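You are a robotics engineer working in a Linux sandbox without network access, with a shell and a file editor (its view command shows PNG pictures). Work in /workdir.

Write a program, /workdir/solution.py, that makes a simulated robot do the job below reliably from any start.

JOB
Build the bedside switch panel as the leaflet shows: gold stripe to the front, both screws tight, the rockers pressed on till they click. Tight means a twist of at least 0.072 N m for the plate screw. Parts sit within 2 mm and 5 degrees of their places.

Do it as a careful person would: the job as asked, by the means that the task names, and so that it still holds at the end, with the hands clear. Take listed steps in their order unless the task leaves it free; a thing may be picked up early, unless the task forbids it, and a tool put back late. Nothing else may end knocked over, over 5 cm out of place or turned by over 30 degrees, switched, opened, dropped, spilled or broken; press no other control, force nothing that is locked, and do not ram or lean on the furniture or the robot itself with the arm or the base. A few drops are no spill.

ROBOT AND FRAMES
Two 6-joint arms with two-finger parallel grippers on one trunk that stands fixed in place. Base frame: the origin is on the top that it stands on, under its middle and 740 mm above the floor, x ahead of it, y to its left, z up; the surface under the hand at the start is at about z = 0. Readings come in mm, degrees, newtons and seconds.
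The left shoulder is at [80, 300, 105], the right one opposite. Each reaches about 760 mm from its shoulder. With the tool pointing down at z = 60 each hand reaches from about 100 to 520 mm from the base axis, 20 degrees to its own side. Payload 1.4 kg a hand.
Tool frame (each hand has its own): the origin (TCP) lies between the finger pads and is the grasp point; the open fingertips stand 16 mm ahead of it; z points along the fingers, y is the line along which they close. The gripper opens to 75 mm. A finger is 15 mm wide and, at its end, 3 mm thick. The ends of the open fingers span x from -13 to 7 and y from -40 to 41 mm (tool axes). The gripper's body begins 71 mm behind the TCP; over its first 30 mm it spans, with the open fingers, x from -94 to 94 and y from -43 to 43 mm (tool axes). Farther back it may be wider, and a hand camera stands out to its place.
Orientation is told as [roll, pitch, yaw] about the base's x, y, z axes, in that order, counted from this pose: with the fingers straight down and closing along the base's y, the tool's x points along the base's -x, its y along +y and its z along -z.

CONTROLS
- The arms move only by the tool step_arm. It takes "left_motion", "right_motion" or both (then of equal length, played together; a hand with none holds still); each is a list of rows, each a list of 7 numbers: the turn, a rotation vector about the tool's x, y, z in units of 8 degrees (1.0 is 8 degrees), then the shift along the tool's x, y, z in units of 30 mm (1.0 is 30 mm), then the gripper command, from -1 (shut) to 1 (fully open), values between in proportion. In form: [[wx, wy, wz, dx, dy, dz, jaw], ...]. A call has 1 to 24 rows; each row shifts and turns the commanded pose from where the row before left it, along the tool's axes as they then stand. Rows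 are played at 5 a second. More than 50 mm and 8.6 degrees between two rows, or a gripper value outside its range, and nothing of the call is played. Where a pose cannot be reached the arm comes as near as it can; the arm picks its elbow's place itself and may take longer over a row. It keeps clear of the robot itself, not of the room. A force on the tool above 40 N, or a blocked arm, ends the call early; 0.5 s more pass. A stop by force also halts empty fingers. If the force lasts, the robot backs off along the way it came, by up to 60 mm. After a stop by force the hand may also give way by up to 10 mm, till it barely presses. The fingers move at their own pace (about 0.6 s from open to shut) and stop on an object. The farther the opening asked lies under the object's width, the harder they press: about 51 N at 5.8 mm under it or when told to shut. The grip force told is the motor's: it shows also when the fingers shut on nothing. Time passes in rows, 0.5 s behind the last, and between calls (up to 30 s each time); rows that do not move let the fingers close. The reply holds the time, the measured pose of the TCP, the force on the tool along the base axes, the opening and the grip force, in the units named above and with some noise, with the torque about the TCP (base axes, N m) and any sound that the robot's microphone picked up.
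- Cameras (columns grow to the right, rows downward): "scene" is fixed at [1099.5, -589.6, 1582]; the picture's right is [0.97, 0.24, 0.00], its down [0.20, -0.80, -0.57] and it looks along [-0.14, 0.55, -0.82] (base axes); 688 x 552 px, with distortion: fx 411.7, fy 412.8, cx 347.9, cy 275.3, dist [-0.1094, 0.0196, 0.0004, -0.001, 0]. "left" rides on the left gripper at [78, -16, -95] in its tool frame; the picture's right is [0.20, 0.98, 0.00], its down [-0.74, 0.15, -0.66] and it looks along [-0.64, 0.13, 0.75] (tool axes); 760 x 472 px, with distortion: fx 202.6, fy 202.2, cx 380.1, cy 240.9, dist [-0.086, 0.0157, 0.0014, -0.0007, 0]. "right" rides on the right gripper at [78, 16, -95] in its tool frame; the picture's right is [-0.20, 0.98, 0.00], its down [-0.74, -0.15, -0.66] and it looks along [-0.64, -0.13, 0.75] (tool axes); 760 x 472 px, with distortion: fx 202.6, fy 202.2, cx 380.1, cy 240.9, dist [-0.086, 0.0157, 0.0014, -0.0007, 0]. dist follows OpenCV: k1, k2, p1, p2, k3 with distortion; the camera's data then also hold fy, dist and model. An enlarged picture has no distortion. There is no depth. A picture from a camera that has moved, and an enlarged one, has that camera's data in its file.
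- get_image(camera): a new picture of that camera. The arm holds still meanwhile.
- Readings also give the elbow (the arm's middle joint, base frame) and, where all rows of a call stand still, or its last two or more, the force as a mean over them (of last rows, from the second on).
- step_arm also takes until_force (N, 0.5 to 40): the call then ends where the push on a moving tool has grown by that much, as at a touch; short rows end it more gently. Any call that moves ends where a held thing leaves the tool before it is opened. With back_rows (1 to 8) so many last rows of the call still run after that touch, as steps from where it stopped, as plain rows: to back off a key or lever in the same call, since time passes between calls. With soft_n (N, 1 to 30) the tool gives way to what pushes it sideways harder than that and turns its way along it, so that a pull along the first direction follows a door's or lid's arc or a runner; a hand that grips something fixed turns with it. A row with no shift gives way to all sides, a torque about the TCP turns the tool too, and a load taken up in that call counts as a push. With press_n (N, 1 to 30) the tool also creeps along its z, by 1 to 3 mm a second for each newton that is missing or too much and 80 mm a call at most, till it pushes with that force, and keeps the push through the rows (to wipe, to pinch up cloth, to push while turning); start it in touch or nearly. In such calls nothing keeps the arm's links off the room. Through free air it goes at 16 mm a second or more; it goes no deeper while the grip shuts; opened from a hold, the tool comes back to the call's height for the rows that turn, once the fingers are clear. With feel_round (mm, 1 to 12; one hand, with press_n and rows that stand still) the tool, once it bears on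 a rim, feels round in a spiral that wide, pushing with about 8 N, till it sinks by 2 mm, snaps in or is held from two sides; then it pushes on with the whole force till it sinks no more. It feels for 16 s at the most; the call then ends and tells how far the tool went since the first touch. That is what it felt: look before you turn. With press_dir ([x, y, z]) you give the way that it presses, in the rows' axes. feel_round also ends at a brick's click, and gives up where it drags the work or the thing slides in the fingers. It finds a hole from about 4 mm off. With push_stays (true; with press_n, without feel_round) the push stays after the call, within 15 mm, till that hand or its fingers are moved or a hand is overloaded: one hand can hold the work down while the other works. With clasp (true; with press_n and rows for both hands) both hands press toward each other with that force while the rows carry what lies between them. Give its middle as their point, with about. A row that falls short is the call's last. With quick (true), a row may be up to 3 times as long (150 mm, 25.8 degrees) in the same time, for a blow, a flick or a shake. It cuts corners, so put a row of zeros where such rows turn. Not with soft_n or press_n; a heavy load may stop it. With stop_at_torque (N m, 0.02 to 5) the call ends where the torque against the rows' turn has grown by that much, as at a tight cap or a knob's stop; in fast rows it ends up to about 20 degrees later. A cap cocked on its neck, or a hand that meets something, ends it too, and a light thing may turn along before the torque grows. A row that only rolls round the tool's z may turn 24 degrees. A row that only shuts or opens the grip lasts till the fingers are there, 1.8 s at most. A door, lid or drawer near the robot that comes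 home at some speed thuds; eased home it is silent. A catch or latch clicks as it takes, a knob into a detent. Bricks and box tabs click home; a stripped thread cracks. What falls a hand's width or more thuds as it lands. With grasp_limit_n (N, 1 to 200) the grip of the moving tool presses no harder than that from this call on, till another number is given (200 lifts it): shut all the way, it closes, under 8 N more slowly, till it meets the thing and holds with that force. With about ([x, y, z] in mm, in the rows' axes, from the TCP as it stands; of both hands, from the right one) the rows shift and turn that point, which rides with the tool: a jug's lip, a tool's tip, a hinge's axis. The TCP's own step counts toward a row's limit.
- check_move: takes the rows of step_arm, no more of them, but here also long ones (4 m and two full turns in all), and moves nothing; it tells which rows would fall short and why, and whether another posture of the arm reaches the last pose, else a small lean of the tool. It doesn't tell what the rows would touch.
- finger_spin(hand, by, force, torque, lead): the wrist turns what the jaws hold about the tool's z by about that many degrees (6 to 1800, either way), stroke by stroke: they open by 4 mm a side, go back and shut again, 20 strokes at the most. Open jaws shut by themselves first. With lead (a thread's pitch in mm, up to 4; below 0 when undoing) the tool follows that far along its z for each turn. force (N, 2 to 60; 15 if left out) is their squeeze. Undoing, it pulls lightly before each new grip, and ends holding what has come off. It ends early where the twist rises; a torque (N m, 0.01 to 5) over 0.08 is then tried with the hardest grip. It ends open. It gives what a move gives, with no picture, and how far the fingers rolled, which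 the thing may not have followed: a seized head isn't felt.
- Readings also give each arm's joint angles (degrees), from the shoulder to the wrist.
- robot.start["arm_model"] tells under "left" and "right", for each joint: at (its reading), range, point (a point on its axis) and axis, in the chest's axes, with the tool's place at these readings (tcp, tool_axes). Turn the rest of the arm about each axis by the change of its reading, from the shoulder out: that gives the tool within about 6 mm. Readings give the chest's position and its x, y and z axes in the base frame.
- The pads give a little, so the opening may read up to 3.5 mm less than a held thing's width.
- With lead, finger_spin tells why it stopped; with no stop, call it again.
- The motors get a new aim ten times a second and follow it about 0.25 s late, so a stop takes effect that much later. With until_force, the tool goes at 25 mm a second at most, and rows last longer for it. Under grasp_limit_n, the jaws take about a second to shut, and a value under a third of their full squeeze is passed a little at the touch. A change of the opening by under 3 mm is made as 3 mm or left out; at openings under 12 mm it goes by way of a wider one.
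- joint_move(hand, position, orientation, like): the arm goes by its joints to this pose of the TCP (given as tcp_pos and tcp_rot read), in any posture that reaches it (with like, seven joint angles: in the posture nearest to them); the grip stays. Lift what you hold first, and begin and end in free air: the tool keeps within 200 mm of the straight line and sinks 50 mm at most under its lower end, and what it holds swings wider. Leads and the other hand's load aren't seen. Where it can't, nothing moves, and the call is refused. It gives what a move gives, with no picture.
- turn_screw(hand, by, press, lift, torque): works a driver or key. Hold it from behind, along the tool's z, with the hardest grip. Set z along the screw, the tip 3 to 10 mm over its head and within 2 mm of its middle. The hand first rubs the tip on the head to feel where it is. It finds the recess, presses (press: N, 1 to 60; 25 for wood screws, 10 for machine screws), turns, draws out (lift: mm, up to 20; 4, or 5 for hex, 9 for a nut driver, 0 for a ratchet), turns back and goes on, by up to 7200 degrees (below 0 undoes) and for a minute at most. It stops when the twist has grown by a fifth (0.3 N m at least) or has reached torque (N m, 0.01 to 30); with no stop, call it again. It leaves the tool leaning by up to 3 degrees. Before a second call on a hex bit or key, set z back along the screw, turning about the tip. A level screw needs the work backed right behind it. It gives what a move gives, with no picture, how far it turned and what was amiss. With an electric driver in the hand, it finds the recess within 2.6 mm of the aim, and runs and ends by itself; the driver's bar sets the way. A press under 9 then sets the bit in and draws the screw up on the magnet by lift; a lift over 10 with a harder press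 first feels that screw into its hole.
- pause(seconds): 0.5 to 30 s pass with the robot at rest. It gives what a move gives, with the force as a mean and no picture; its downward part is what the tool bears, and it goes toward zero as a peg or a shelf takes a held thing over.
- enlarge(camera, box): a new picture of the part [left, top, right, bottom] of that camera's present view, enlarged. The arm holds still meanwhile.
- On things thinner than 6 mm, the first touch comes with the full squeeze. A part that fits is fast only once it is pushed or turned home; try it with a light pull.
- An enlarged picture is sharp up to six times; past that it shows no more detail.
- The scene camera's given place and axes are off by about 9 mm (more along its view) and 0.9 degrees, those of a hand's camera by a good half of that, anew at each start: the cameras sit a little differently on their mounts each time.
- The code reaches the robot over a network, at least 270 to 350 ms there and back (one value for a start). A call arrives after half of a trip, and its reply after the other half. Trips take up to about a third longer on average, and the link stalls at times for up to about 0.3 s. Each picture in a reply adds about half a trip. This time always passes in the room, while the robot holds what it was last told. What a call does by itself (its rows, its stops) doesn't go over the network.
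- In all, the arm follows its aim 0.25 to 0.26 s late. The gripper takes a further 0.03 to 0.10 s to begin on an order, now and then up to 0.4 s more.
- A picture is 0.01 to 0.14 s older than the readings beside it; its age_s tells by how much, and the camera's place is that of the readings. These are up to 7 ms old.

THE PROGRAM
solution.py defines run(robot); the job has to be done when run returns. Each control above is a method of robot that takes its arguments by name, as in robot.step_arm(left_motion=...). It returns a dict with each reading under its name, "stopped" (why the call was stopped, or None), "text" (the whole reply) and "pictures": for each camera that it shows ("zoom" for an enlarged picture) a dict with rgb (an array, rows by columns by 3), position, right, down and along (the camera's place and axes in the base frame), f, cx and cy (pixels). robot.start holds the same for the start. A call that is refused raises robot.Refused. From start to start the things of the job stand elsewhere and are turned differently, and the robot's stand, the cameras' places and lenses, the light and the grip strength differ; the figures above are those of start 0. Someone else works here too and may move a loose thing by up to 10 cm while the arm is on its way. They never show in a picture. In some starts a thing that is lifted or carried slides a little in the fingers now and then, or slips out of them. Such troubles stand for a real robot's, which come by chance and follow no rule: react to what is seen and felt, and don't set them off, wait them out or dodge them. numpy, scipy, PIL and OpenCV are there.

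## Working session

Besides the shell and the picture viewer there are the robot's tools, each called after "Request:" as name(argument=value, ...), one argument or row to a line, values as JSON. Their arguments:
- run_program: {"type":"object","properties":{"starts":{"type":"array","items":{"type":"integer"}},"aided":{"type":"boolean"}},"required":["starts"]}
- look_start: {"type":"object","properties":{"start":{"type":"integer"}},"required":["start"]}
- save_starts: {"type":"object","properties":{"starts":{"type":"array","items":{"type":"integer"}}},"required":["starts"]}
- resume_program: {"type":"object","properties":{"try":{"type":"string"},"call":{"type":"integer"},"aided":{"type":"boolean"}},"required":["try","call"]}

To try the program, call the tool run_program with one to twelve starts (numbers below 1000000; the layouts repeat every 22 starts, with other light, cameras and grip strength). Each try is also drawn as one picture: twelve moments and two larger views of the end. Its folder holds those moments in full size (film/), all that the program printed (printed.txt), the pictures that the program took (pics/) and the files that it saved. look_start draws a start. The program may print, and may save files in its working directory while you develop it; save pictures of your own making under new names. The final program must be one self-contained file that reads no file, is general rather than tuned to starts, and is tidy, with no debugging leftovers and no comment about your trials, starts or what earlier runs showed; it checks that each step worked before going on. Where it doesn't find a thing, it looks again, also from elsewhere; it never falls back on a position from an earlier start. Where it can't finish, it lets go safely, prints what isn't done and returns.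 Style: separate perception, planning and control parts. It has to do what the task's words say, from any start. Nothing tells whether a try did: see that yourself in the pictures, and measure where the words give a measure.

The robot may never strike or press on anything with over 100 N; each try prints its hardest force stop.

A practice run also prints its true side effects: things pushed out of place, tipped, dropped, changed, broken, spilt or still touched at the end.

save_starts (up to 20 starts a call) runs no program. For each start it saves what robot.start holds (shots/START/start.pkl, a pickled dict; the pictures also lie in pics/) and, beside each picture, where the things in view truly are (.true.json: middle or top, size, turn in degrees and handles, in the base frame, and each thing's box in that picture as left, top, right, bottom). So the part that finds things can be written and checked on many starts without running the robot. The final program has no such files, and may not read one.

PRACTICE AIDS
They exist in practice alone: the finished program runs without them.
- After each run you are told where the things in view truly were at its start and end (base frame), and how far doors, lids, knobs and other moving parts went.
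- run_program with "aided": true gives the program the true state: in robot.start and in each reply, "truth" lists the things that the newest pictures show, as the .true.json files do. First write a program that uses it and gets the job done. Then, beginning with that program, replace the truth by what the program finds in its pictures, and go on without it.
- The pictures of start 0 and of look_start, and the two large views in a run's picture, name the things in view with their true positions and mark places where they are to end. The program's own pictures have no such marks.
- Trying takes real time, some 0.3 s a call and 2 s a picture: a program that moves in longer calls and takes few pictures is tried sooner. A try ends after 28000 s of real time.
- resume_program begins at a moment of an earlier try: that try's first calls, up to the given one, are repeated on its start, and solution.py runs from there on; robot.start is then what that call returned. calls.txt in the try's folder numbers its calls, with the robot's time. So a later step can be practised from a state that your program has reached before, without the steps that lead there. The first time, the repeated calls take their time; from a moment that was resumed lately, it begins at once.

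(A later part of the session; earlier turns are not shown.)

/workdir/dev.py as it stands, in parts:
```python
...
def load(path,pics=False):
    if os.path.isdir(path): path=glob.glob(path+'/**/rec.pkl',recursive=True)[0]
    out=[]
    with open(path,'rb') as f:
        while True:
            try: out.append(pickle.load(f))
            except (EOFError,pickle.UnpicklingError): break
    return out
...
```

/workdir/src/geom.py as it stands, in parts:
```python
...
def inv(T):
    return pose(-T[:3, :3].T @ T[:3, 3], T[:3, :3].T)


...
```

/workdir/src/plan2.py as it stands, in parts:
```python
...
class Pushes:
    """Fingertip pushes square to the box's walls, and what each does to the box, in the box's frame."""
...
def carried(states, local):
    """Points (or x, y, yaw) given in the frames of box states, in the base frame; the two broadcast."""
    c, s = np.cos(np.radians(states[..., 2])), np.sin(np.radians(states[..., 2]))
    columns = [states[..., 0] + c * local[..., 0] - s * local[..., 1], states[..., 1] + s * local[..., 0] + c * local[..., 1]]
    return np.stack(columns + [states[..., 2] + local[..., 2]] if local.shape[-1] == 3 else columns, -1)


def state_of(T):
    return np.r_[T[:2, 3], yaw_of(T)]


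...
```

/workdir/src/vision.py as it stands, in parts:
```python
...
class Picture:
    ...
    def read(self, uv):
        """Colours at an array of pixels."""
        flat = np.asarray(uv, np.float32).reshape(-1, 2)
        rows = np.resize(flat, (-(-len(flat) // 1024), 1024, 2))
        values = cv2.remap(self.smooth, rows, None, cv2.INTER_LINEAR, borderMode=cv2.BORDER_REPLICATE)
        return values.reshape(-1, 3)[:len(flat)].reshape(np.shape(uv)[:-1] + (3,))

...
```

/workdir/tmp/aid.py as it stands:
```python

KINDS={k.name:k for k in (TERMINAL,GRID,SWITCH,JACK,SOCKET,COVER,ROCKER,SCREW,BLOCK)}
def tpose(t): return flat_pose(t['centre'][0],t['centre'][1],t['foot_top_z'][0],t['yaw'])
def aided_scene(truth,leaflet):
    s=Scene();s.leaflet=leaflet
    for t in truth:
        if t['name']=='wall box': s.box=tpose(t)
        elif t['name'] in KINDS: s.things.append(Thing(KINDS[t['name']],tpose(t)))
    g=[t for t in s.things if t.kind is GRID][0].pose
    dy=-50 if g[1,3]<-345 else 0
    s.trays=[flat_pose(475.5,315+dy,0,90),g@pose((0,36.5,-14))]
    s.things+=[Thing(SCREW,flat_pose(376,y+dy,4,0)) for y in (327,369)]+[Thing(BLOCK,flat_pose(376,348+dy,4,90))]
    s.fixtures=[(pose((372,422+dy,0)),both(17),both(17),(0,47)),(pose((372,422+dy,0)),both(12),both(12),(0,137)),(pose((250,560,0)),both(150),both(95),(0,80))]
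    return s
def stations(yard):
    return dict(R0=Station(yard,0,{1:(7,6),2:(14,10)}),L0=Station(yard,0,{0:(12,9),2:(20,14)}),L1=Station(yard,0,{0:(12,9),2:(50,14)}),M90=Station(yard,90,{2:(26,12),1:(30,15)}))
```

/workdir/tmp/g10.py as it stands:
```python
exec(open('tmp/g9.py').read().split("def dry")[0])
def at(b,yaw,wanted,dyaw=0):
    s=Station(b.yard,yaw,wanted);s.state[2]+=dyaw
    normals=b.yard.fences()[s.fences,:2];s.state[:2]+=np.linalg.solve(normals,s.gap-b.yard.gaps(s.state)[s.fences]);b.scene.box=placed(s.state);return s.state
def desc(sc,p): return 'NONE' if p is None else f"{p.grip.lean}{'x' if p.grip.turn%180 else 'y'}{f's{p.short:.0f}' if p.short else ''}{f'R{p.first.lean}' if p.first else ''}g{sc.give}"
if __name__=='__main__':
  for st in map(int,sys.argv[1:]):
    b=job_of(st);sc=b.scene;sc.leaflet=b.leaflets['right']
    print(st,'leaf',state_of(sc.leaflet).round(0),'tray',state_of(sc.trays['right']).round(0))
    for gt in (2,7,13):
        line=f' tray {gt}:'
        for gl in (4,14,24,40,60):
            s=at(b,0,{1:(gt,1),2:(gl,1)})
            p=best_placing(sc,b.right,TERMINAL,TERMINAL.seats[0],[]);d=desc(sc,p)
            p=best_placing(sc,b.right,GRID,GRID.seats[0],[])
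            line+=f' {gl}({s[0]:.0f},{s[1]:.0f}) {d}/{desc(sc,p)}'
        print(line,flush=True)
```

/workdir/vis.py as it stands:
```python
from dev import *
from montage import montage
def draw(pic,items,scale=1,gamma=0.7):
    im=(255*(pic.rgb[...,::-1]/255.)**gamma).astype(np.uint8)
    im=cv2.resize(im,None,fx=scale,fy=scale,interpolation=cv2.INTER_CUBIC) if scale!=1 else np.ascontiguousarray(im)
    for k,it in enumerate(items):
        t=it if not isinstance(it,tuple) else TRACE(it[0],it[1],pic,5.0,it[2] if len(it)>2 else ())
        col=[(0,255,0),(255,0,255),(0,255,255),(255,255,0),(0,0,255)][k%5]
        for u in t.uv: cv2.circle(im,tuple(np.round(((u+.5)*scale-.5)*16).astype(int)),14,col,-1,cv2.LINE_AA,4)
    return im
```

```bash
cd /workdir; cat src/plan2.py
```

```text
def pointing(kinematics, p, lean, swing, roll):
    """Rotation of a tool near p that leans away from its arm, swings toward the middle and rolls."""
    away = p - kinematics.base
    heading = np.degrees(np.arctan2(away[1], away[0]))
    return rot("z", heading) @ rot("y", -lean) @ rot("x", -kinematics.sign * swing) @ rot("z", roll) @ DOWN


def viewpoints(calibration, frame, q, points, distances):
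    """Tool poses from which the hand's camera sees the points, the best first; q is the present posture."""
    kinematics, lens, middle = calibration.kinematics, calibration.lens, points.mean(0)
    aim = rot("x", -33)
    found = []
    for distance, height, round_, roll in itertools.product(distances, (42, 56, 70, 84), range(0, 360, 30), range(0, 360, 30)):
        R = rot("z", round_) @ rot("y", 90 + height)
        camera = pose(middle - distance * R[:, 2], R @ rot("z", roll) @ aim)
        T = camera @ inv(lens)
        if T[2, 3] > 80 and T[2, 2] < -0.5 and kinematics.margin(T) > 6:
            frame.pose = camera
            seen = frame.open_view(points).mean()
            travel = np.abs((kinematics.inverse(T)[0] - q) * (1, 1, 1, 0.7, 0.7, 0.6)).max()
            found.append((seen + height / 250 - distance / 800 - travel / 400, T))
    return [T for _, T in sorted(found, key=lambda item: -item[0])]


class Pushes:
    """Fingertip pushes square to the box's walls, and what each does to the box, in the box's frame."""

    SPIN, DRAG = 120.0, 9.0
    LENGTHS = (6, 10, 15, 21, 28, 37, 48, 60, 75, 92, 112, 135)

    def __init__(self):
        x, y = BOX_SIZE[:2] / 2
        along = (-116, -85, -58, -35, -16, 0, 16, 35, 58, 85, 116)
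        spots = [(s, k * y, 0, -k) for k in (-1, 1) for s in along]
        spots += [(k * x, s, -k, 0) for k in (-1, 1) for s in (-36, -18, 0, 18, 36)]
        rows = np.array([(*spot, length) for spot in spots for length in self.LENGTHS], float)
        self.point, self.normal, self.length = rows[:, 0:2], rows[:, 2:4], rows[:, 4]
        self.lever = self.point[:, 0] * self.normal[:, 1] - self.point[:, 1] * self.normal[:, 0]
        self.result, self.halfway = self.motion(1.0), self.motion(0.5)

    def motion(self, fraction):
        """The box's x, y and yaw after this fraction of each push."""
        slide = fraction * self.length / (1 + (self.lever / self.SPIN) ** 2)
        turn = slide * self.lever / self.SPIN ** 2
        chord = self.normal * (slide * np.sinc(turn / (2 * np.pi)))[:, None]
        return np.c_[carried(np.c_[0 * chord, np.degrees(turn / 2)], chord), np.degrees(turn)]


def carried(states, local):
    """Points (or x, y, yaw) given in the frames of box states, in the base frame; the two broadcast."""
    c, s = np.cos(np.radians(states[..., 2])), np.sin(np.radians(states[..., 2]))
    columns = [states[..., 0] + c * local[..., 0] - s * local[..., 1], states[..., 1] + s * local[..., 0] + c * local[..., 1]]
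    return np.stack(columns + [states[..., 2] + local[..., 2]] if local.shape[-1] == 3 else columns, -1)


def state_of(T):
    return np.r_[T[:2, 3], yaw_of(T)]


def placed(state):
    return flat_pose(state[0], state[1], 0, state[2])


def friction(state, later):
    """Force and moment (N mm) about its middle that slide the box on toward a later state, for each newton of drag."""
    motion = np.r_[later[:2] - state[:2], Pushes.SPIN * np.radians(wrap(later[2] - state[2]))]
    fx, fy, moment = unit(motion)
    return np.array([fx, fy, 0, 0, 0, moment * Pushes.SPIN])


class Station:
    """A place for the box: along a fence of the yard, at about this yaw, with gaps (and their play) to two fences."""

    def __init__(self, yard, yaw, wanted):
        self.yard, self.fences = yard, list(wanted)
        self.gap, self.play = np.array(list(wanted.values()), float).T
        normals = yard.fences()[self.fences, :2]
        self.state = np.array([0, 0, yaw + wrap(np.degrees(np.arctan2(normals[0, 1], normals[0, 0])) + 90 - yaw, 180)])
        self.state[:2] = np.linalg.solve(normals, self.gap - yard.gaps(self.state)[self.fences])

    def miss(self, states):
        """How far box states lie from here; under one is near enough."""
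        off = np.abs(self.yard.gaps(states)[..., self.fences] - self.gap) / self.play
        return np.maximum(off.max(-1), np.abs(wrap(states[..., 2] - self.state[2])) / 5)


class Yard:
    """The free table between the leaflet and the trays, where the box is pushed about."""

    ORIGIN, CELL, CELLS = np.array([290.0, -260.0]), 15.0, (28, 35)
    TILTS = sorted(itertools.product((0, 12, 24, 36, 46), (0, 15, 30)), key=lambda tilt: np.hypot(*tilt))
    TIP_HEIGHT = 32.0

    def __init__(self, scene, arms):
        self.scene, self.arms, self.pushes = scene, arms, Pushes()
        leaflet = Scene()
        leaflet.leaflet, leaflet.give = scene.leaflet, 0
        around = leaflet.surroundings()
        self.tilts = np.full((2, *self.CELLS, 2), np.nan)
        for (k, arm), cell in itertools.product(enumerate(arms), np.ndindex(self.CELLS)):
            p = np.r_[self.ORIGIN + np.array(cell) * self.CELL, self.TIP_HEIGHT + 15]
            if p[1] * arm.kinematics.sign > -90:
                for (lean, swing), roll in itertools.product(self.TILTS, (0, 80 * arm.kinematics.sign)):
                    T = pose(p, pointing(arm.kinematics, p, lean, swing, roll))
                    if arm.reaches(T, around, 0, rise=25, spare=3):
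                        self.tilts[(k, *cell)] = T[:2, 2]
                        break

    def fences(self):
        """Lines (inward normal and offset) along the left tray, the right tray, the leaflet and the table's far edge."""
        left, right = self.scene.trays["left"], self.scene.trays["right"]
        sides = [(-left[:3, 0], apply(left, (-TRAY_HALF[0], 0, 0))), (right[:3, 0], apply(right, (TRAY_HALF[0], 0, 0))),
                 (-self.scene.leaflet[:3, 1], self.scene.leaflet[:3, 3]), (-X, 690 * X)]
        return np.array([np.r_[n[:2], n @ p] for n, p in sides])

    def gaps(self, states):
        """Room between the box and each fence."""
        fences, yaw = self.fences(), np.radians(states[..., 2:])
        along = np.abs(np.cos(yaw) * fences[:, 0] + np.sin(yaw) * fences[:, 1])
        across = np.abs(np.cos(yaw) * fences[:, 1] - np.sin(yaw) * fences[:, 0])
        return states[..., :2] @ fences[:, :2].T - fences[:, 2] - along * BOX_SIZE[0] / 2 - across * BOX_SIZE[1] / 2

    def route(self, state, goal):
        """Box states from one to the other, about 12 mm apart, that keep off the fences."""
        way = np.r_[goal[:2] - state[:2], wrap(goal[2] - state[2])]
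        t = np.linspace(0, 1, int(np.linalg.norm(way * (1, 1, 2.2)) / 12) + 3)[:, None]
        states, normals = state + t * way, self.fences()[:, :2]
        wanted = np.minimum(16, np.minimum(self.gaps(state) + 60 * t, self.gaps(goal) + 60 * (1 - t)))
        for _ in range(30):
            states[1:-1] = (states[:-2] + 6 * states[1:-1] + states[2:]) / 8
            states[:, :2] += 0.7 * np.maximum(wanted - self.gaps(states), 0) @ normals
        return states

    def hold_for(self, route, opening):
        """The arm and the grip on a wall that take the box farthest along a route, and over how many of its states."""
        around, before, best = self.scene.surroundings(), self.scene.obstacles(), (-np.inf,)
        for arm, grip in itertools.product(self.arms, BOX.grips):
            if arm.reaches(placed(route[0]) @ grip.pose, before, opening, rise=30, spare=1):
                count = 1
                while count < len(route) and arm.reaches(placed(route[count]) @ grip.pose, around, opening, 30, spare=2):
                    count += 1
                merit = count + 3 * (count == len(route)) - grip.lean / 40 - abs(grip.centre[0]) / 100
                if count > 1 and merit > best[0]:
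                    best = merit, arm, grip, count
        return best[1:]

    def workable(self, states):
        """For each state and push: whether an arm can make it, and where the box ends."""
        pushes, states = self.pushes, states[:, None]
        result = carried(states, pushes.result)
        able = np.ones((2, *result.shape[:2]), bool)
        for state, back in ((states, 8), (result, 0)):
            cell = np.round((carried(state, pushes.point - back * pushes.normal) - self.ORIGIN) / self.CELL).astype(int)
            i, j = np.moveaxis(np.clip(cell, 0, np.array(self.CELLS) - 1), -1, 0)
            able &= dot(self.tilts[:, i, j], carried(state, pushes.normal) - state[..., :2]) > -0.03
        least = np.minimum(self.gaps(states) - 0.5, 2 + 0.06 * pushes.length[:, None])
        free = (self.gaps(result) > least).all(-1) & (self.gaps(carried(states, pushes.halfway)) > least).all(-1)
        return able.any(0) & free, result

    def plan(self, state, miss, barred=()):
        """The first push of the shortest series after which miss(states) is under one."""
        states, firsts, costs, seen = state[None], np.array([-1]), np.zeros(1), np.zeros(0, int)
        for depth in range(14):
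            found = []
            for part in np.array_split(np.arange(len(states)), len(states) // 200 + 1):
                able, result = self.workable(states[part])
                if not depth:
                    able[:, list(barred)] = False
                i, push = np.nonzero(able)
                cost = costs[part][i] + (self.pushes.length[push] / 150) ** 2
                found.append((result[i, push], np.where(depth, firsts[part][i], push), cost))
            states, firsts, costs = map(np.concatenate, zip(*found))
            if not len(states):
                break
            misses = miss(states)
            if misses.min() < 0.7:
                best = np.argmin(np.where(misses < 0.7, costs + misses, np.inf))
                return firsts[best]
            cells = np.round(np.c_[states[:, :2] / 8, states[:, 2] % 360 / 4]).astype(int) @ (1, 200, 40000)
            order = np.argsort(costs, kind="stable")
            keep = order[np.unique(cells[order], return_index=True)[1]]
            keep = keep[~np.isin(cells[keep], seen)]
            keep = keep[np.argsort(misses[keep])[:1200]]
            states, firsts, costs, seen = states[keep], firsts[keep], costs[keep], np.r_[seen, cells[keep]]
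        return None

    def strokes(self, push):
        """Ways for an arm to make a push, the best first: the arm, its tool's poses and the wall's normals on the way."""
        pushes, found = self.pushes, []
        states = carried(state_of(self.scene.box), np.array([pushes.motion(t)[push] for t in np.linspace(0, 1, 7)]))
        points = carried(states, pushes.point[push])
        normals = np.c_[carried(states, pushes.normal[push]) - states[:, :2], np.zeros(7)]
        for arm, (lean, swing), roll in itertools.product(self.arms, self.TILTS, range(-100, 101, 20)):
            R = pointing(arm.kinematics, np.r_[points[3], 0], lean, swing, roll)
            finger = SHUT_FINGERS @ R.T
            rise = self.TIP_HEIGHT - finger[:, 2].min()
            finger = finger[finger[:, 2] + rise < COVER_TOP]
            ahead = finger @ normals.T
            overhang = (ahead.max(0) - ahead[finger[:, 2] < finger[:, 2].min() + 8].max(0)).max()
            way = [pose(np.r_[p - finger[a > a.max() - 0.7].mean(0)[:2], rise], R) for p, a in zip(points, ahead.T)]
            if overhang < 0.8 and min(arm.kinematics.margin(T) for T in way[::6]) > 4:
                toward = min((normals @ R[:, 2]).min(), 0.25)
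                found.append((np.hypot(lean, swing) - 100 * toward + abs(roll) / 10, arm, way, normals))
        return [item[1:] for item in sorted(found, key=lambda item: item[0])]

    def stroke_for(self, push, last):
        """The best way to make a push, after which the box will be at `last`, for which the arm has room."""
        before, around, assembly = self.scene.obstacles(), self.scene.surroundings(), self.scene.assembly()
        for arm, way, normals in self.strokes(push):
            start, later = shifted(way[0], -8 * normals[0]), around.joined(assembly, shifted(last, 5 * normals[-1]))
            if arm.reaches(start, before, 0, rise=30, spare=1) and arm.reaches(way[-1], later, 0, rise=30):
                return arm, way, normals
        return None


SHUT_FINGERS = np.array([p for (x0, y0, z0), (x1, y1, z1) in zip(FINGER, FINGER[1:]) for k in (-1, 1)
                         for a, b in (((6, k * (y0 - 1.5), z0), (6, k * (y1 - 1.5), z1)), ((x0, k, z0), (x1, k, z1)))
                         for p in spread(a, b, 1.0)])
```

```bash
cd /workdir; cat tmp/a1.py | head -40; cat tmp/base.py; cat dev.py | head -30
```

```text
import sys,os,glob
os.environ['SRC']='geom vision parts things calib plan plan2 plan3'
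exec(open('tmp/base.py').read())
run=sys.argv[1] if '/' in sys.argv[1] else 'runs/'+sys.argv[1]
L=load(run);lo=int(sys.argv[2]) if len(sys.argv)>2 else 0;hi=int(sys.argv[3]) if len(sys.argv)>3 else 99999
only=sys.argv[4].split(',') if len(sys.argv)>4 else None
f=lambda v:' '.join(f'{x:.1f}' for x in v)
def g(v):
    if isinstance(v,np.ndarray) and v.shape==(4,4): return '('+f(np.r_[v[:3,3],yaw_of(v)])+')'
    if isinstance(v,np.ndarray): return '('+f(v.ravel())+')'
    if isinstance(v,float): return f'{v:.2f}'
    return str(v)
for n,name,kw,r,w in L:
    if not lo<=n<=hi: continue
    if name.startswith('note:'):
        name=name[5:]
        if (only and name not in only) or (not only and name=='land'): continue
        if 'fit' in kw and 'guess' in kw: print(n,name,kw.get('kind','')[:6],f(difference(kw['fit'],kw['guess'])),'|',f"{kw['support']:.2f}",round(kw['amount']))
        elif name=='choice': print(n,name,kw['kind'],f(kw['grip'][:2]),kw['grip'][2],kw['grip'][3],kw['first'],kw['staging'] is not None and state_of(kw['staging']).round(),kw['give'])
        elif name=='insert': print(n,name,kw['short'],' > '.join(f(v if i==0 else v[:3]) for i,v in enumerate(kw['log'])))
        elif name=='stock': print(n,name,' '.join(f'{k[:2]}{k[7:8]}({T[0,3]:.0f},{T[1,3]:.0f},{yaw_of(T):.0f})' for k,T in kw['things']))
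        else: print(n,name,' '.join(f'{k}={g(v)}' for k,v in kw.items()))
    elif 'text' in r and n and (not only or 'msg' in only):
        t=[l for l in r['text'].split('\n') if not l.startswith(('left','right','chest','time','truth','stops so far')) and l.strip()]
        if t and name not in('enlarge','get_image'): print(n,name,' / '.join(t)[:300])
import sys,pickle,json,os
for f in os.environ.get('SRC','geom vision parts things calib plan').split(): exec(compile(open(f'src/{f}.py').read(),f'src/{f}.py','exec'))
from dev import *
import vis; vis.TRACE=Trace
from vis import draw,montage
exec(open('tmp/aid.py').read())
LF=pickle.load(open('data/leaf.pkl','rb'))
def truth(st):
    T={}
    for c in ('scene','left','right'):
        for t in json.load(open(f'shots/{st}/pics/000_{c}.true.json'))['things']: T[t['name'],tuple(t['centre'])]=t
    return list(T.values())
def scene_of(st): return aided_scene(truth(st),LF[int(st)%10])
import pickle,glob,cv2,numpy as np,os
np.set_printoptions(precision=2,suppress=True,linewidth=190)
def load(path,pics=False):
    if os.path.isdir(path): path=glob.glob(path+'/**/rec.pkl',recursive=True)[0]
    out=[]
    with open(path,'rb') as f:
        while True:
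            try: out.append(pickle.load(f))
            except (EOFError,pickle.UnpicklingError): break
    return out
def pic(p):
    p=dict(p)
    if p['rgb'].ndim<3: p['rgb']=cv2.imdecode(p['rgb'],cv2.IMREAD_COLOR)
    return p
def save(name,rgb): cv2.imwrite(name,rgb[...,::-1])
def head(path):
    return open(path).read().split("\nif __name__")[0]
```

```bash
cd /workdir; cat > tmp/p30.py <<'E'
import sys,os,glob
os.environ['SRC']='geom vision parts things calib plan plan2 plan3'
exec(open('tmp/base.py').read())
out=[]
for run in sorted(glob.glob('runs/03[45]_start*')):
    L=[(n,name[5:],kw) for n,name,kw,r,w in load(run) if name.startswith('note:')]
    out.append((run,L))
pickle.dump(out,open('data/notes35.pkl','wb'))
E
./py tmp/p30.py; cat > tmp/p31.py <<'E'
import sys,os,glob
os.environ['SRC']='geom vision parts things calib plan plan2 plan3'
exec(open('tmp/base.py').read())
P=Pushes()
for run,L in pickle.load(open('data/notes35.pkl','rb')):
    rows=[]
    for i,(n,name,kw) in enumerate(L):
        if name=='push':
            b=[k for m,nm,k in L[i+1:i+6] if nm=='box' and k['support']>.55][0]['fit']
            rel=state_of(inv(kw['before'])@kw['after']);j=np.argmin(np.abs(P.result-rel).sum(1))
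            act=state_of(inv(kw['before'])@b)
            p0=P.point[j];nn=P.normal[j]
            tp=(carried(rel,p0)-p0)@nn;ta=(carried(act,p0)-p0)@nn
            rows.append(f"{n}{kw['side'][0]}({p0[0]:.0f},{p0[1]:.0f}){P.length[j]:.0f}:{ta-tp:+.0f}/{act[2]-rel[2]:+.0f}")
            last=state_of(b)
    print(run[9:],len(rows),' '.join(rows[:14]),last.round() if rows else '')
E
./py tmp/p31.py
```

```text
start19 0  
start2 0  
start44 12 606r(-134,36)28:-1/+1 616l(58,52)112:+21/-18 623l(58,52)37:-2/-4 630l(58,52)28:+1/-3 640r(-58,-52)135:+2/-12 650l(-116,52)112:+6/-0 660r(-35,-52)75:+11/-14 669r(-16,-52)28:+7/-6 678l(-116,52)48:+2/-1 688r(-35,-52)28:+9/-6 697l(-116,52)48:+3/-1 707r(-58,-52)28:+1/-2 [460.  99.  -5.]
start45 21 695r(-134,36)37:+12/-2 705l(85,52)135:+5/-6 713l(116,52)75:+6/-1 725r(-116,-52)75:-4/+1 734r(-35,-52)92:+13/-15 746l(-116,52)60:-4/-2 753l(-116,52)28:-1/-0 763r(-35,-52)60:+4/-10 772l(-116,52)48:+4/+0 782r(-35,-52)28:+12/-7 793l(-134,-18)6:-6/-0 801l(-116,52)21:+4/+1 1219r(-16,-52)15:-12/+1 1228r(-16,-52)15:+4/-4 [454. 103.  -3.]
start47 124 652l(116,52)92:+13/-3 659l(116,52)48:+6/-1 666l(116,52)37:+6/-1 676r(-58,-52)60:+17/-10 685r(-58,-52)37:-4/-2 694r(-58,-52)28:-4/-1 705l(-85,52)48:-6/-1 716r(-85,-52)37:-2/-0 725r(-58,-52)37:-1/-2 734r(-116,-52)15:+3/-1 744r(-85,-52)10:-4/+0 753r(-35,-52)6:-7/+1 762l(-116,52)37:+5/+1 771l(-116,52)10:-3/-1 [448.  94.  -5.]
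start48 10 744r(-134,0)48:-5/+2 752r(-85,52)15:+20/+6 762l(85,52)112:+17/-9 770l(116,52)92:+7/-1 779r(-85,-52)48:-0/-0 788r(-116,-52)37:-5/+1 796r(-85,-52)60:-2/-1 804r(-85,-52)37:-1/-2 813r(-85,-52)6:-6/+1 822r(-116,-52)15:-3/+0 [469.  98.  -3.]
start49 20 656l(116,52)92:-1/+1 664l(116,52)60:+6/-1 675r(-134,36)60:+3/-1 684r(-85,-52)92:+1/-3 691r(-58,-52)37:+0/-3 699r(-85,-52)37:+4/-3 1076l(-116,52)75:+7/+1 1087r(-58,-52)6:-4/+1 1096r(-85,-52)37:-5/-0 1103r(-85,-52)48:-2/-1 1111r(-116,-52)15:+1/-1 1152r(-85,-52)15:-1/-0 1159r(-116,-52)10:-1/+0 1170l(-116,52)6:-1/+0 [452. 101.  -3.]
start50 0  
start51 21 870l(116,52)135:-0/+1 879r(-134,36)37:-2/+3 889l(116,52)75:+9/-2 898r(-58,-52)37:+5/-5 907r(-58,-52)48:-4/-4 915r(-58,-52)75:-0/-7 925l(-116,52)60:-1/-1 936r(-58,-52)48:-5/-3 972l(-116,52)37:+5/+1 982r(-35,-52)37:-1/-6 993l(-116,52)15:-5/-1 1025l(-116,52)37:-6/-2 1037r(-35,-52)28:-3/-4 1048l(-116,52)6:-3/-1 [452.  56.  -5.]
start53 123 874l(116,52)112:+6/-1 881l(116,52)48:+8/-2 892r(-134,36)48:-3/-0 900r(-116,-52)92:-2/+1 910r(-134,0)15:+6/+0 921l(-116,52)75:+4/+1 930l(-116,52)75:+8/+2 940r(-58,-52)92:+3/-9 948r(-116,-52)92:+2/-0 957r(-85,-52)21:+13/-4 968l(-116,52)28:-4/-1 977l(-116,52)21:-2/-1 986r(-85,-52)37:+2/-2 1025l(-134,-36)6:-5/-0 [456. 104.  -3.]
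start55 0  
start61 12 593r(-58,52)28:+5/+4 603l(116,52)135:+3/-1 611l(116,52)75:+11/-2 620r(-58,-52)28:+2/-3 629r(-58,-52)48:-3/-4 638r(-58,-52)48:-3/-4 650l(-85,52)112:+4/+5 662r(-85,-52)92:-4/-3 671r(-85,-52)75:-2/-2 680r(-116,-52)10:+13/-3 689l(-116,52)15:+7/+1 700r(-85,-52)10:-7/+2 [463.  50.  -1.]
start63 16 690l(116,52)112:+2/+0 700r(-134,36)37:+8/+0 710l(116,52)75:+6/-2 720r(-58,-52)60:-2/-6 728r(-58,-52)60:-1/-5 738l(-116,52)75:+8/+2 749r(-58,-52)60:+18/-11 758r(-85,-52)21:-3/-0 768l(-116,52)135:+12/+2 778r(-85,-52)75:-1/-2 788r(-85,-52)60:-4/-1 799l(-116,52)37:+10/+2 809r(-58,-52)28:-1/-4 820l(-134,-36)15:-7/+1 [471.  97.  -5.]
```

```bash
cd /workdir; cat tmp/g9.py; echo ------; cat tmp/g12.py; echo -----; cat src/plan3.py; sed -n 1,109p src/plan.py
```

```text
exec(open('tmp/f0.py').read())
OUT=pickle.load(open('data/cal30.pkl','rb'));KINDS['screwdriver']=DRIVER
def job_of(st):
    R,S,T=load30(st);b=Job(R);cal,box,trays,leaf,things=OUT[st];sc=b.scene
    for a,(v,c) in zip(b.arms,cal): a.calibration.values,a.calibration.covariance=v,c
    sc.box,sc.trays,b.leaflets,sc.things=box,trays,leaf,[Thing(KINDS[n],T) for n,T in things];sc.leaflet=leaf['right']
    b.yard=Yard(sc,b.arms);return b
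def dry(st,rng,steps=STEPS):
    b=job_of(st);sc=b.scene;line=f'{st}:';at=None;t0=time.time()
    for kind,i,side,place in steps:
        arm=getattr(b,side);sc.leaflet=b.leaflets[side];seat=kind.seats[i]
        if place is not at:
            s=Station(b.yard,*place);at=place
            while True:
                state=s.state+rng.uniform(-1,1,3)*(14,14,3)
                if s.miss(state)<1 and b.yard.gaps(state).min()>0: break
            sc.box=placed(state);line+=f' [{",".join(f"{g:.0f}" for g in b.yard.gaps(state)[s.fences])}]'
        if kind is SCREW:
            p=best_spinning(sc,arm,seat);line+=f' sc:{p.grip.lean}/{p.sweep}g{sc.give}' if p else ' sc:NONE'
            t=Thing(SCREW,None);t.seat=seat;sc.things.append(t);sc.racked.pop(0);continue
        p=best_placing(sc,arm,kind,seat,[])
        if p is None: line+=f' {kind.name[:2]}:NONE';sc.loose(kind)[0].seat=seat;continue
        line+=f" {kind.name[:2] if i==(4 if kind is ROCKER else 0) else ''}{p.grip.lean}{'x' if p.grip.turn%180 else 'y'}{f's{p.short:.0f}' if p.short else ''}{f'R{p.first.lean}' if p.first else ''}{f'g{sc.give}' if sc.give>-5 else ''}"
        p.thing.seat=p.seat
    print(line,f'{time.time()-t0:.0f}s',flush=True)
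if __name__=='__main__':
    for st in map(int,sys.argv[1:]): dry(st,np.random.default_rng(st))
------
exec(open('tmp/g10.py').read().split("if __name__")[0])
st=int(sys.argv[1])
for y in (-15,-5,5,15,25,36):
    b=job_of(st);sc=b.scene;line=f'{st} y={y}:'
    for s in b.leaflets: b.leaflets[s]=shifted(b.leaflets[s],(y-b.leaflets[s][1,3])*Y)
    for kind,i,side,place in STEPS:
        arm=getattr(b,side);sc.leaflet=b.leaflets[side];seat=kind.seats[i];at(b,*place)
        if kind is SCREW:
            p=best_spinning(sc,arm,seat);line+=f' sc:{p.grip.lean}/{p.sweep}g{sc.give}' if p else ' sc:NONE'
            t=Thing(SCREW,None);t.seat=seat;sc.things.append(t);sc.racked.pop(0);continue
        p=best_placing(sc,arm,kind,seat,[]);line+=' '+(kind.name[:2]+':' if i==(4 if kind is ROCKER else 0) else '')+desc(sc,p).replace('g-5','')
        if p: p.thing.seat=p.seat
        else: sc.loose(kind)[0].seat=seat
    print(line,flush=True)
-----


class Placing:
    """A grip that takes a thing to its seat, stopping `short` above it where the fingers have no room.
    Where that grip can't be had as the thing lies, it is taken with a `first` one and set down at `staging`."""

    def __init__(self, thing, grip, seat, short, cost):
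        self.thing, self.grip, self.seat, self.short, self.cost = thing, grip, seat, short, cost
        self.first, self.staging = None, None


class Handling:
    """Chooses how an arm is to take a thing up and bring it to a seat."""

    def __init__(self, scene, arm, thing):
        self.scene, self.arm, self.thing = scene, arm, thing
        self.obstacles, self.inside = scene.obstacles(thing), scene.assembly(thing)

    def opening(self, grip, T):
        """An opening with which the fingers can go down round the thing lying at T, or None."""
        for play in (12, 7):
            width = min(max(grip.width + play, 12), 75)
            if self.arm.reaches(T @ grip.pose, self.obstacles, width, rise=22, spare=0.2, load=NO_LOAD):
                return width
        return None

    def short(self, tool, width):
        """How far above this pose in the box's frame the fingers have to stop."""
        points, radii = self.arm.body.gripper(width + 4)
        points = apply(tool, points)
        return next((h for h in np.arange(0, 20, 0.5) if (self.inside.distance(points + h * Z) - radii).min() > 0.3), 20.0)

    def placings(self, seat, failed):
        """The ways to hold the thing at its seat, the best first; those like the failed grips count as worse."""
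        kind, around, found = self.thing.kind, self.scene.surroundings(self.thing), []
        for turn, grip in itertools.product(kind.turns, [grip for grip in kind.grips if grip.lean <= 40]):
            turned = seat @ pose(R=rot("z", turn))
            if self.arm.reaches(self.scene.box @ turned @ grip.pose, around, grip.width + 4, rise=kind.entry + 10, load=NO_LOAD):
                short = self.short(turned @ grip.pose, grip.width)
                alike = sum(other.width == grip.width and abs(other.lean - grip.lean) < 8 for other in failed)
                found.append(Placing(self.thing, grip, turned, short, grip.cost + 2.0 * short + 12 * alike))
        return sorted((placing for placing in found if placing.short <= kind.drop), key=lambda placing: placing.cost)

    def choose(self, seat, failed):
        """The best way to bring the thing to a seat, or None."""
        kind, margin, placings = self.thing.kind, self.arm.kinematics.margin, self.placings(seat, failed)
        firsts = sorted((grip for grip in kind.grips if self.opening(grip, self.thing.pose)), key=lambda grip: grip.cost)
        direct = next((placing for placing in placings if placing.grip in firsts), None)
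        if kind in (GRID, COVER):
            return direct
        spots = [flat_pose(x, self.arm.kinematics.sign * y, 0, yaw) for x, y in STAGING for yaw in range(0, 360, 15)]
        spots = [S for S in spots if self.obstacles.distance(apply(S, kind.corners * (1.3, 1.3, 0) + 8 * Z)).min() > 7.9]
        for placing in placings:
            if direct and direct.cost < placing.cost + 25:
                break
            able = [S for S in spots if margin(S @ placing.grip.pose) > 12 and self.opening(placing.grip, S)]
            for grip, S in itertools.product(firsts[:6], able):
                if margin(S @ grip.pose) > 12 and self.opening(grip, S):
                    placing.first, placing.staging, placing.cost = grip, S, placing.cost + 25
                    return placing
        return direct


def best_placing(scene, arm, kind, seat, failed):
    """The best way to bring one of the loose things of a kind to a seat, or None; sets how near the leaflet may be."""
    for thing in sorted(scene.loose(kind), key=lambda thing: abs(thing.pose[1, 3])):
        best = np.inf, None, 0
        for scene.give in Scene.GIVES:
            risk = 4.0 * (scene.give - Scene.GIVES[0]) + 4.0 * max(scene.give, 0)
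            placing = risk < best[0] and Handling(scene, arm, thing).choose(seat, failed)
            if placing and placing.cost + risk < best[0]:
                best = placing.cost + risk, placing, scene.give
        _, placing, scene.give = best
        if placing:
            return placing
    return None


class Spinning:
    """The grip with which an arm turns a screw at this seat, and the yaws between which its strokes go."""

    OPEN, LONGEST = 18.0, 170

    def __init__(self, arm, seat, obstacles):
        self.grip, self.first, self.sweep, self.merit = None, 0, 0, -20
        yaws = np.arange(-250, 181, 10)
        for grip in SCREW.grips:
            poses = [flat_pose(*seat[:3, 3], yaw) @ grip.pose for yaw in yaws]
            able = [arm.reaches(shifted(T, Z), obstacles, self.OPEN, spare=0.5, load=NO_LOAD) and
                    arm.reaches(shifted(T, 5 * Z), obstacles, self.OPEN, spare=2.5, load=NO_LOAD) for T in poses]
            for i in np.flatnonzero(able):
                sweep = min(10 * (able[i::-1] + [False]).index(False) - 10, self.LONGEST)
                merit = min(sweep, 130) + sweep / 10 - 2.5 * grip.lean + arm.kinematics.margin(poses[i]) / 50
                if merit > self.merit and sweep >= 40 and arm.reaches(poses[i], obstacles, 0, rise=34, spare=-1, load=NO_LOAD):
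                    self.grip, self.first, self.sweep, self.merit = grip, yaws[i], sweep, merit

    def tool(self, screw, turned=0.0):
        """The tool's pose on a screw whose tip is at this point, so many degrees into a stroke."""
        return flat_pose(*screw, self.first - turned) @ self.grip.pose


def best_spinning(scene, arm, seat):
    """The best way to turn the screw at a seat, or None; sets how near the leaflet may be."""
    best, started = (-np.inf, None, 0), scene.seated_at(seat)
    for scene.give in Scene.GIVES[:5]:
        spin = Spinning(arm, scene.box @ seat, scene.obstacles(started))
        if spin.grip and spin.merit - 8 * scene.give > best[0]:
            best = spin.merit - 8 * scene.give, spin, scene.give
    _, spin, scene.give = best
    return spin


STAGING = ((285, 330), (285, 390), (230, 350), (290, 280))
NO_LOAD = np.zeros((0, 4))


# ======================================================================================
# Planning: clearance, grasps and paths
# ======================================================================================


class Obstacles:
    """Blocks that the arm keeps clear of, and the table."""

    def __init__(self):
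        self.backs, self.halves = np.zeros((0, 4, 4)), np.zeros((0, 3))

    def add(self, T, xs, ys, zs):
        span = np.array([xs, ys, zs], float)
        self.backs = np.concatenate([self.backs, [inv(T @ pose(span.mean(1)))]])
        self.halves = np.vstack([self.halves, np.ptp(span, axis=1) / 2])
        return self

    def joined(self, other, T):
        """These blocks and the other ones, which are given in a frame at pose T."""
        union = Obstacles()
        union.backs, union.halves = np.concatenate([self.backs, other.backs @ inv(T)]), np.vstack([self.halves, other.halves])
        return union

    def distance(self, points):
        gap = points[:, 2].copy()
        if len(self.halves):
            local = points @ self.backs[:, :3, :3].transpose(0, 2, 1) + self.backs[:, None, :3, 3]
            out = np.abs(local) - self.halves[:, None]
            gaps = np.sqrt((np.maximum(out, 0) ** 2).sum(2)) + np.minimum(out.max(2), 0)
            gap = np.minimum(gap, gaps.min(0))
        return gap


class Body:
    """An arm as a set of spheres, each with the room it should keep round it."""

    def __init__(self, kinematics):
        self.kinematics = kinematics
        finger = []
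        for (x0, y0, z0), (x1, y1, z1) in zip(FINGER, FINGER[1:]):
            for t in np.linspace(0, 1, int((z0 - z1) / 7) + 1, endpoint=False):
                x, y, z = x0 + t * (x1 - x0), y0 + t * (y1 - y0), z0 + t * (z1 - z0)
                finger += [(6, 0, z), (x, 0, z), *spread((6, y, z), (x, 3, z), 14)]
        self.finger = np.array(finger)
        rail = [(x, y, -84, 15) for x in np.linspace(-80, -8, 5) for y in np.linspace(-36, 36, 5)]
        motor = [(-44, 0, z, 36) for z in (-115, -140, -166)]
        camera = [(78, -16 * kinematics.sign, -97, 20), (50, -10 * kinematics.sign, -112, 14), (20, 0, -120, 14)]
        self.hand = np.array(rail + motor + camera, float)

    def gripper(self, width):
        """Points of the hand in the tool's frame, and the room that each needs."""
        fingers = np.vstack([(self.finger + (0, width / 2, 0)) * (1, k, 1) for k in (-1, 1)])
        return np.vstack([self.hand[:, :3], fingers]), np.r_[self.hand[:, 3] + 4, np.minimum(0.05 * (15.7 - fingers[:, 2]), 3)]

    def spheres(self, q, width, load):
        pivots, _, tool = self.kinematics.frames(q)
        up = unit(np.cross(pivots[3] - pivots[2], np.cross(Z, pivots[3] - pivots[2])))
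        links = np.vstack([np.linspace(pivots[1], pivots[2], 18), np.linspace(pivots[2] + 50 * up, pivots[3], 10),
                           np.linspace(pivots[3], pivots[4], 3)])
        points, radii = self.gripper(width)
        return np.vstack([links, apply(tool, np.vstack([points, load[:, :3]]))]), np.r_[np.full(len(links), 38.5), radii, load[:, 3]]

    def clearance(self, q, width, obstacles, load=np.zeros((0, 4)), seat=np.eye(4)):
        points, radii = self.spheres(q, width, load)
        return (obstacles.distance(apply(seat, points)) - radii).min()


def row_cost(kinematics, path):
    """Running length of a joint path, in millimetres of the tool, with a degree counted as five."""
    poses = [kinematics.forward(q) for q in path]
    steps = [twist(inv(a) @ b) for a, b in zip(poses, poses[1:])]
    costs = [max(np.linalg.norm(v[:3]), 5 * np.linalg.norm(v[3:]), 2 * np.abs(b - a).max())
             for v, a, b in zip(steps, path, path[1:])]
    return np.r_[0, np.cumsum(costs)]


def between(a, b, step=2.0):
    """Joint angles along the straight way from a to b."""
    return np.linspace(a, b, int(np.abs((b - a) * (1, 1, 1, 0.6, 0.5, 0.3)).max() / step) + 2)


def find_way(start, goal, room):
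    """Joint angles from start to goal, by way of other postures where needed; room(q) is the clearance at q."""
    spare = [min(room(start), 4.0) - 0.5, min(room(goal), 4.0) - 0.5]

    def free(a, b):
        way = between(a, b)
        for q in way[np.argsort(np.arange(len(way)) % 4, kind="stable")]:
            away = [np.abs(q - end).max() for end in (start, goal)]
            if room(q) < min(4.0, *(s + 0.3 * d for s, d in zip(spare, away))):
                return False
        return True

    if free(start, goal):
        return between(start, goal)
    dice, raised = np.random.default_rng(0), np.array([0, -1.0, 0, 0, 0, 0])
    detours = [[(start + goal) / 2 + raised * a + (0, 0, b, 0, 0, 0)] for a in (6, 12, 20, 30) for b in (0, a / 2, a)]
    detours += [[start + raised * a + (0, 0, b, 0, 0, 0), goal + raised * a + (0, 0, b, 0, 0, 0)]
                for a in (5, 10, 18, 30, 45) for b in (0, a / 2, a)]
    for i in range(300):
        stops = [start + t * (goal - start) for t in sorted(dice.random(2))]
        detours.append([q + raised * 12 + dice.normal(size=6) * (6 + i / 15) for q in stops])
    for stops in detours:
        stops = [start] + [np.clip(q, Kinematics.LOW + (5, 5, 30, 5, 5, 5), Kinematics.HIGH - 5) for q in stops] + [goal]
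        if all(room(q) > 4 for q in stops[1:-1]) and all(free(a, b) for a, b in zip(stops, stops[1:])):
            return np.vstack([between(a, b) for a, b in zip(stops, stops[1:])])
    return None
```

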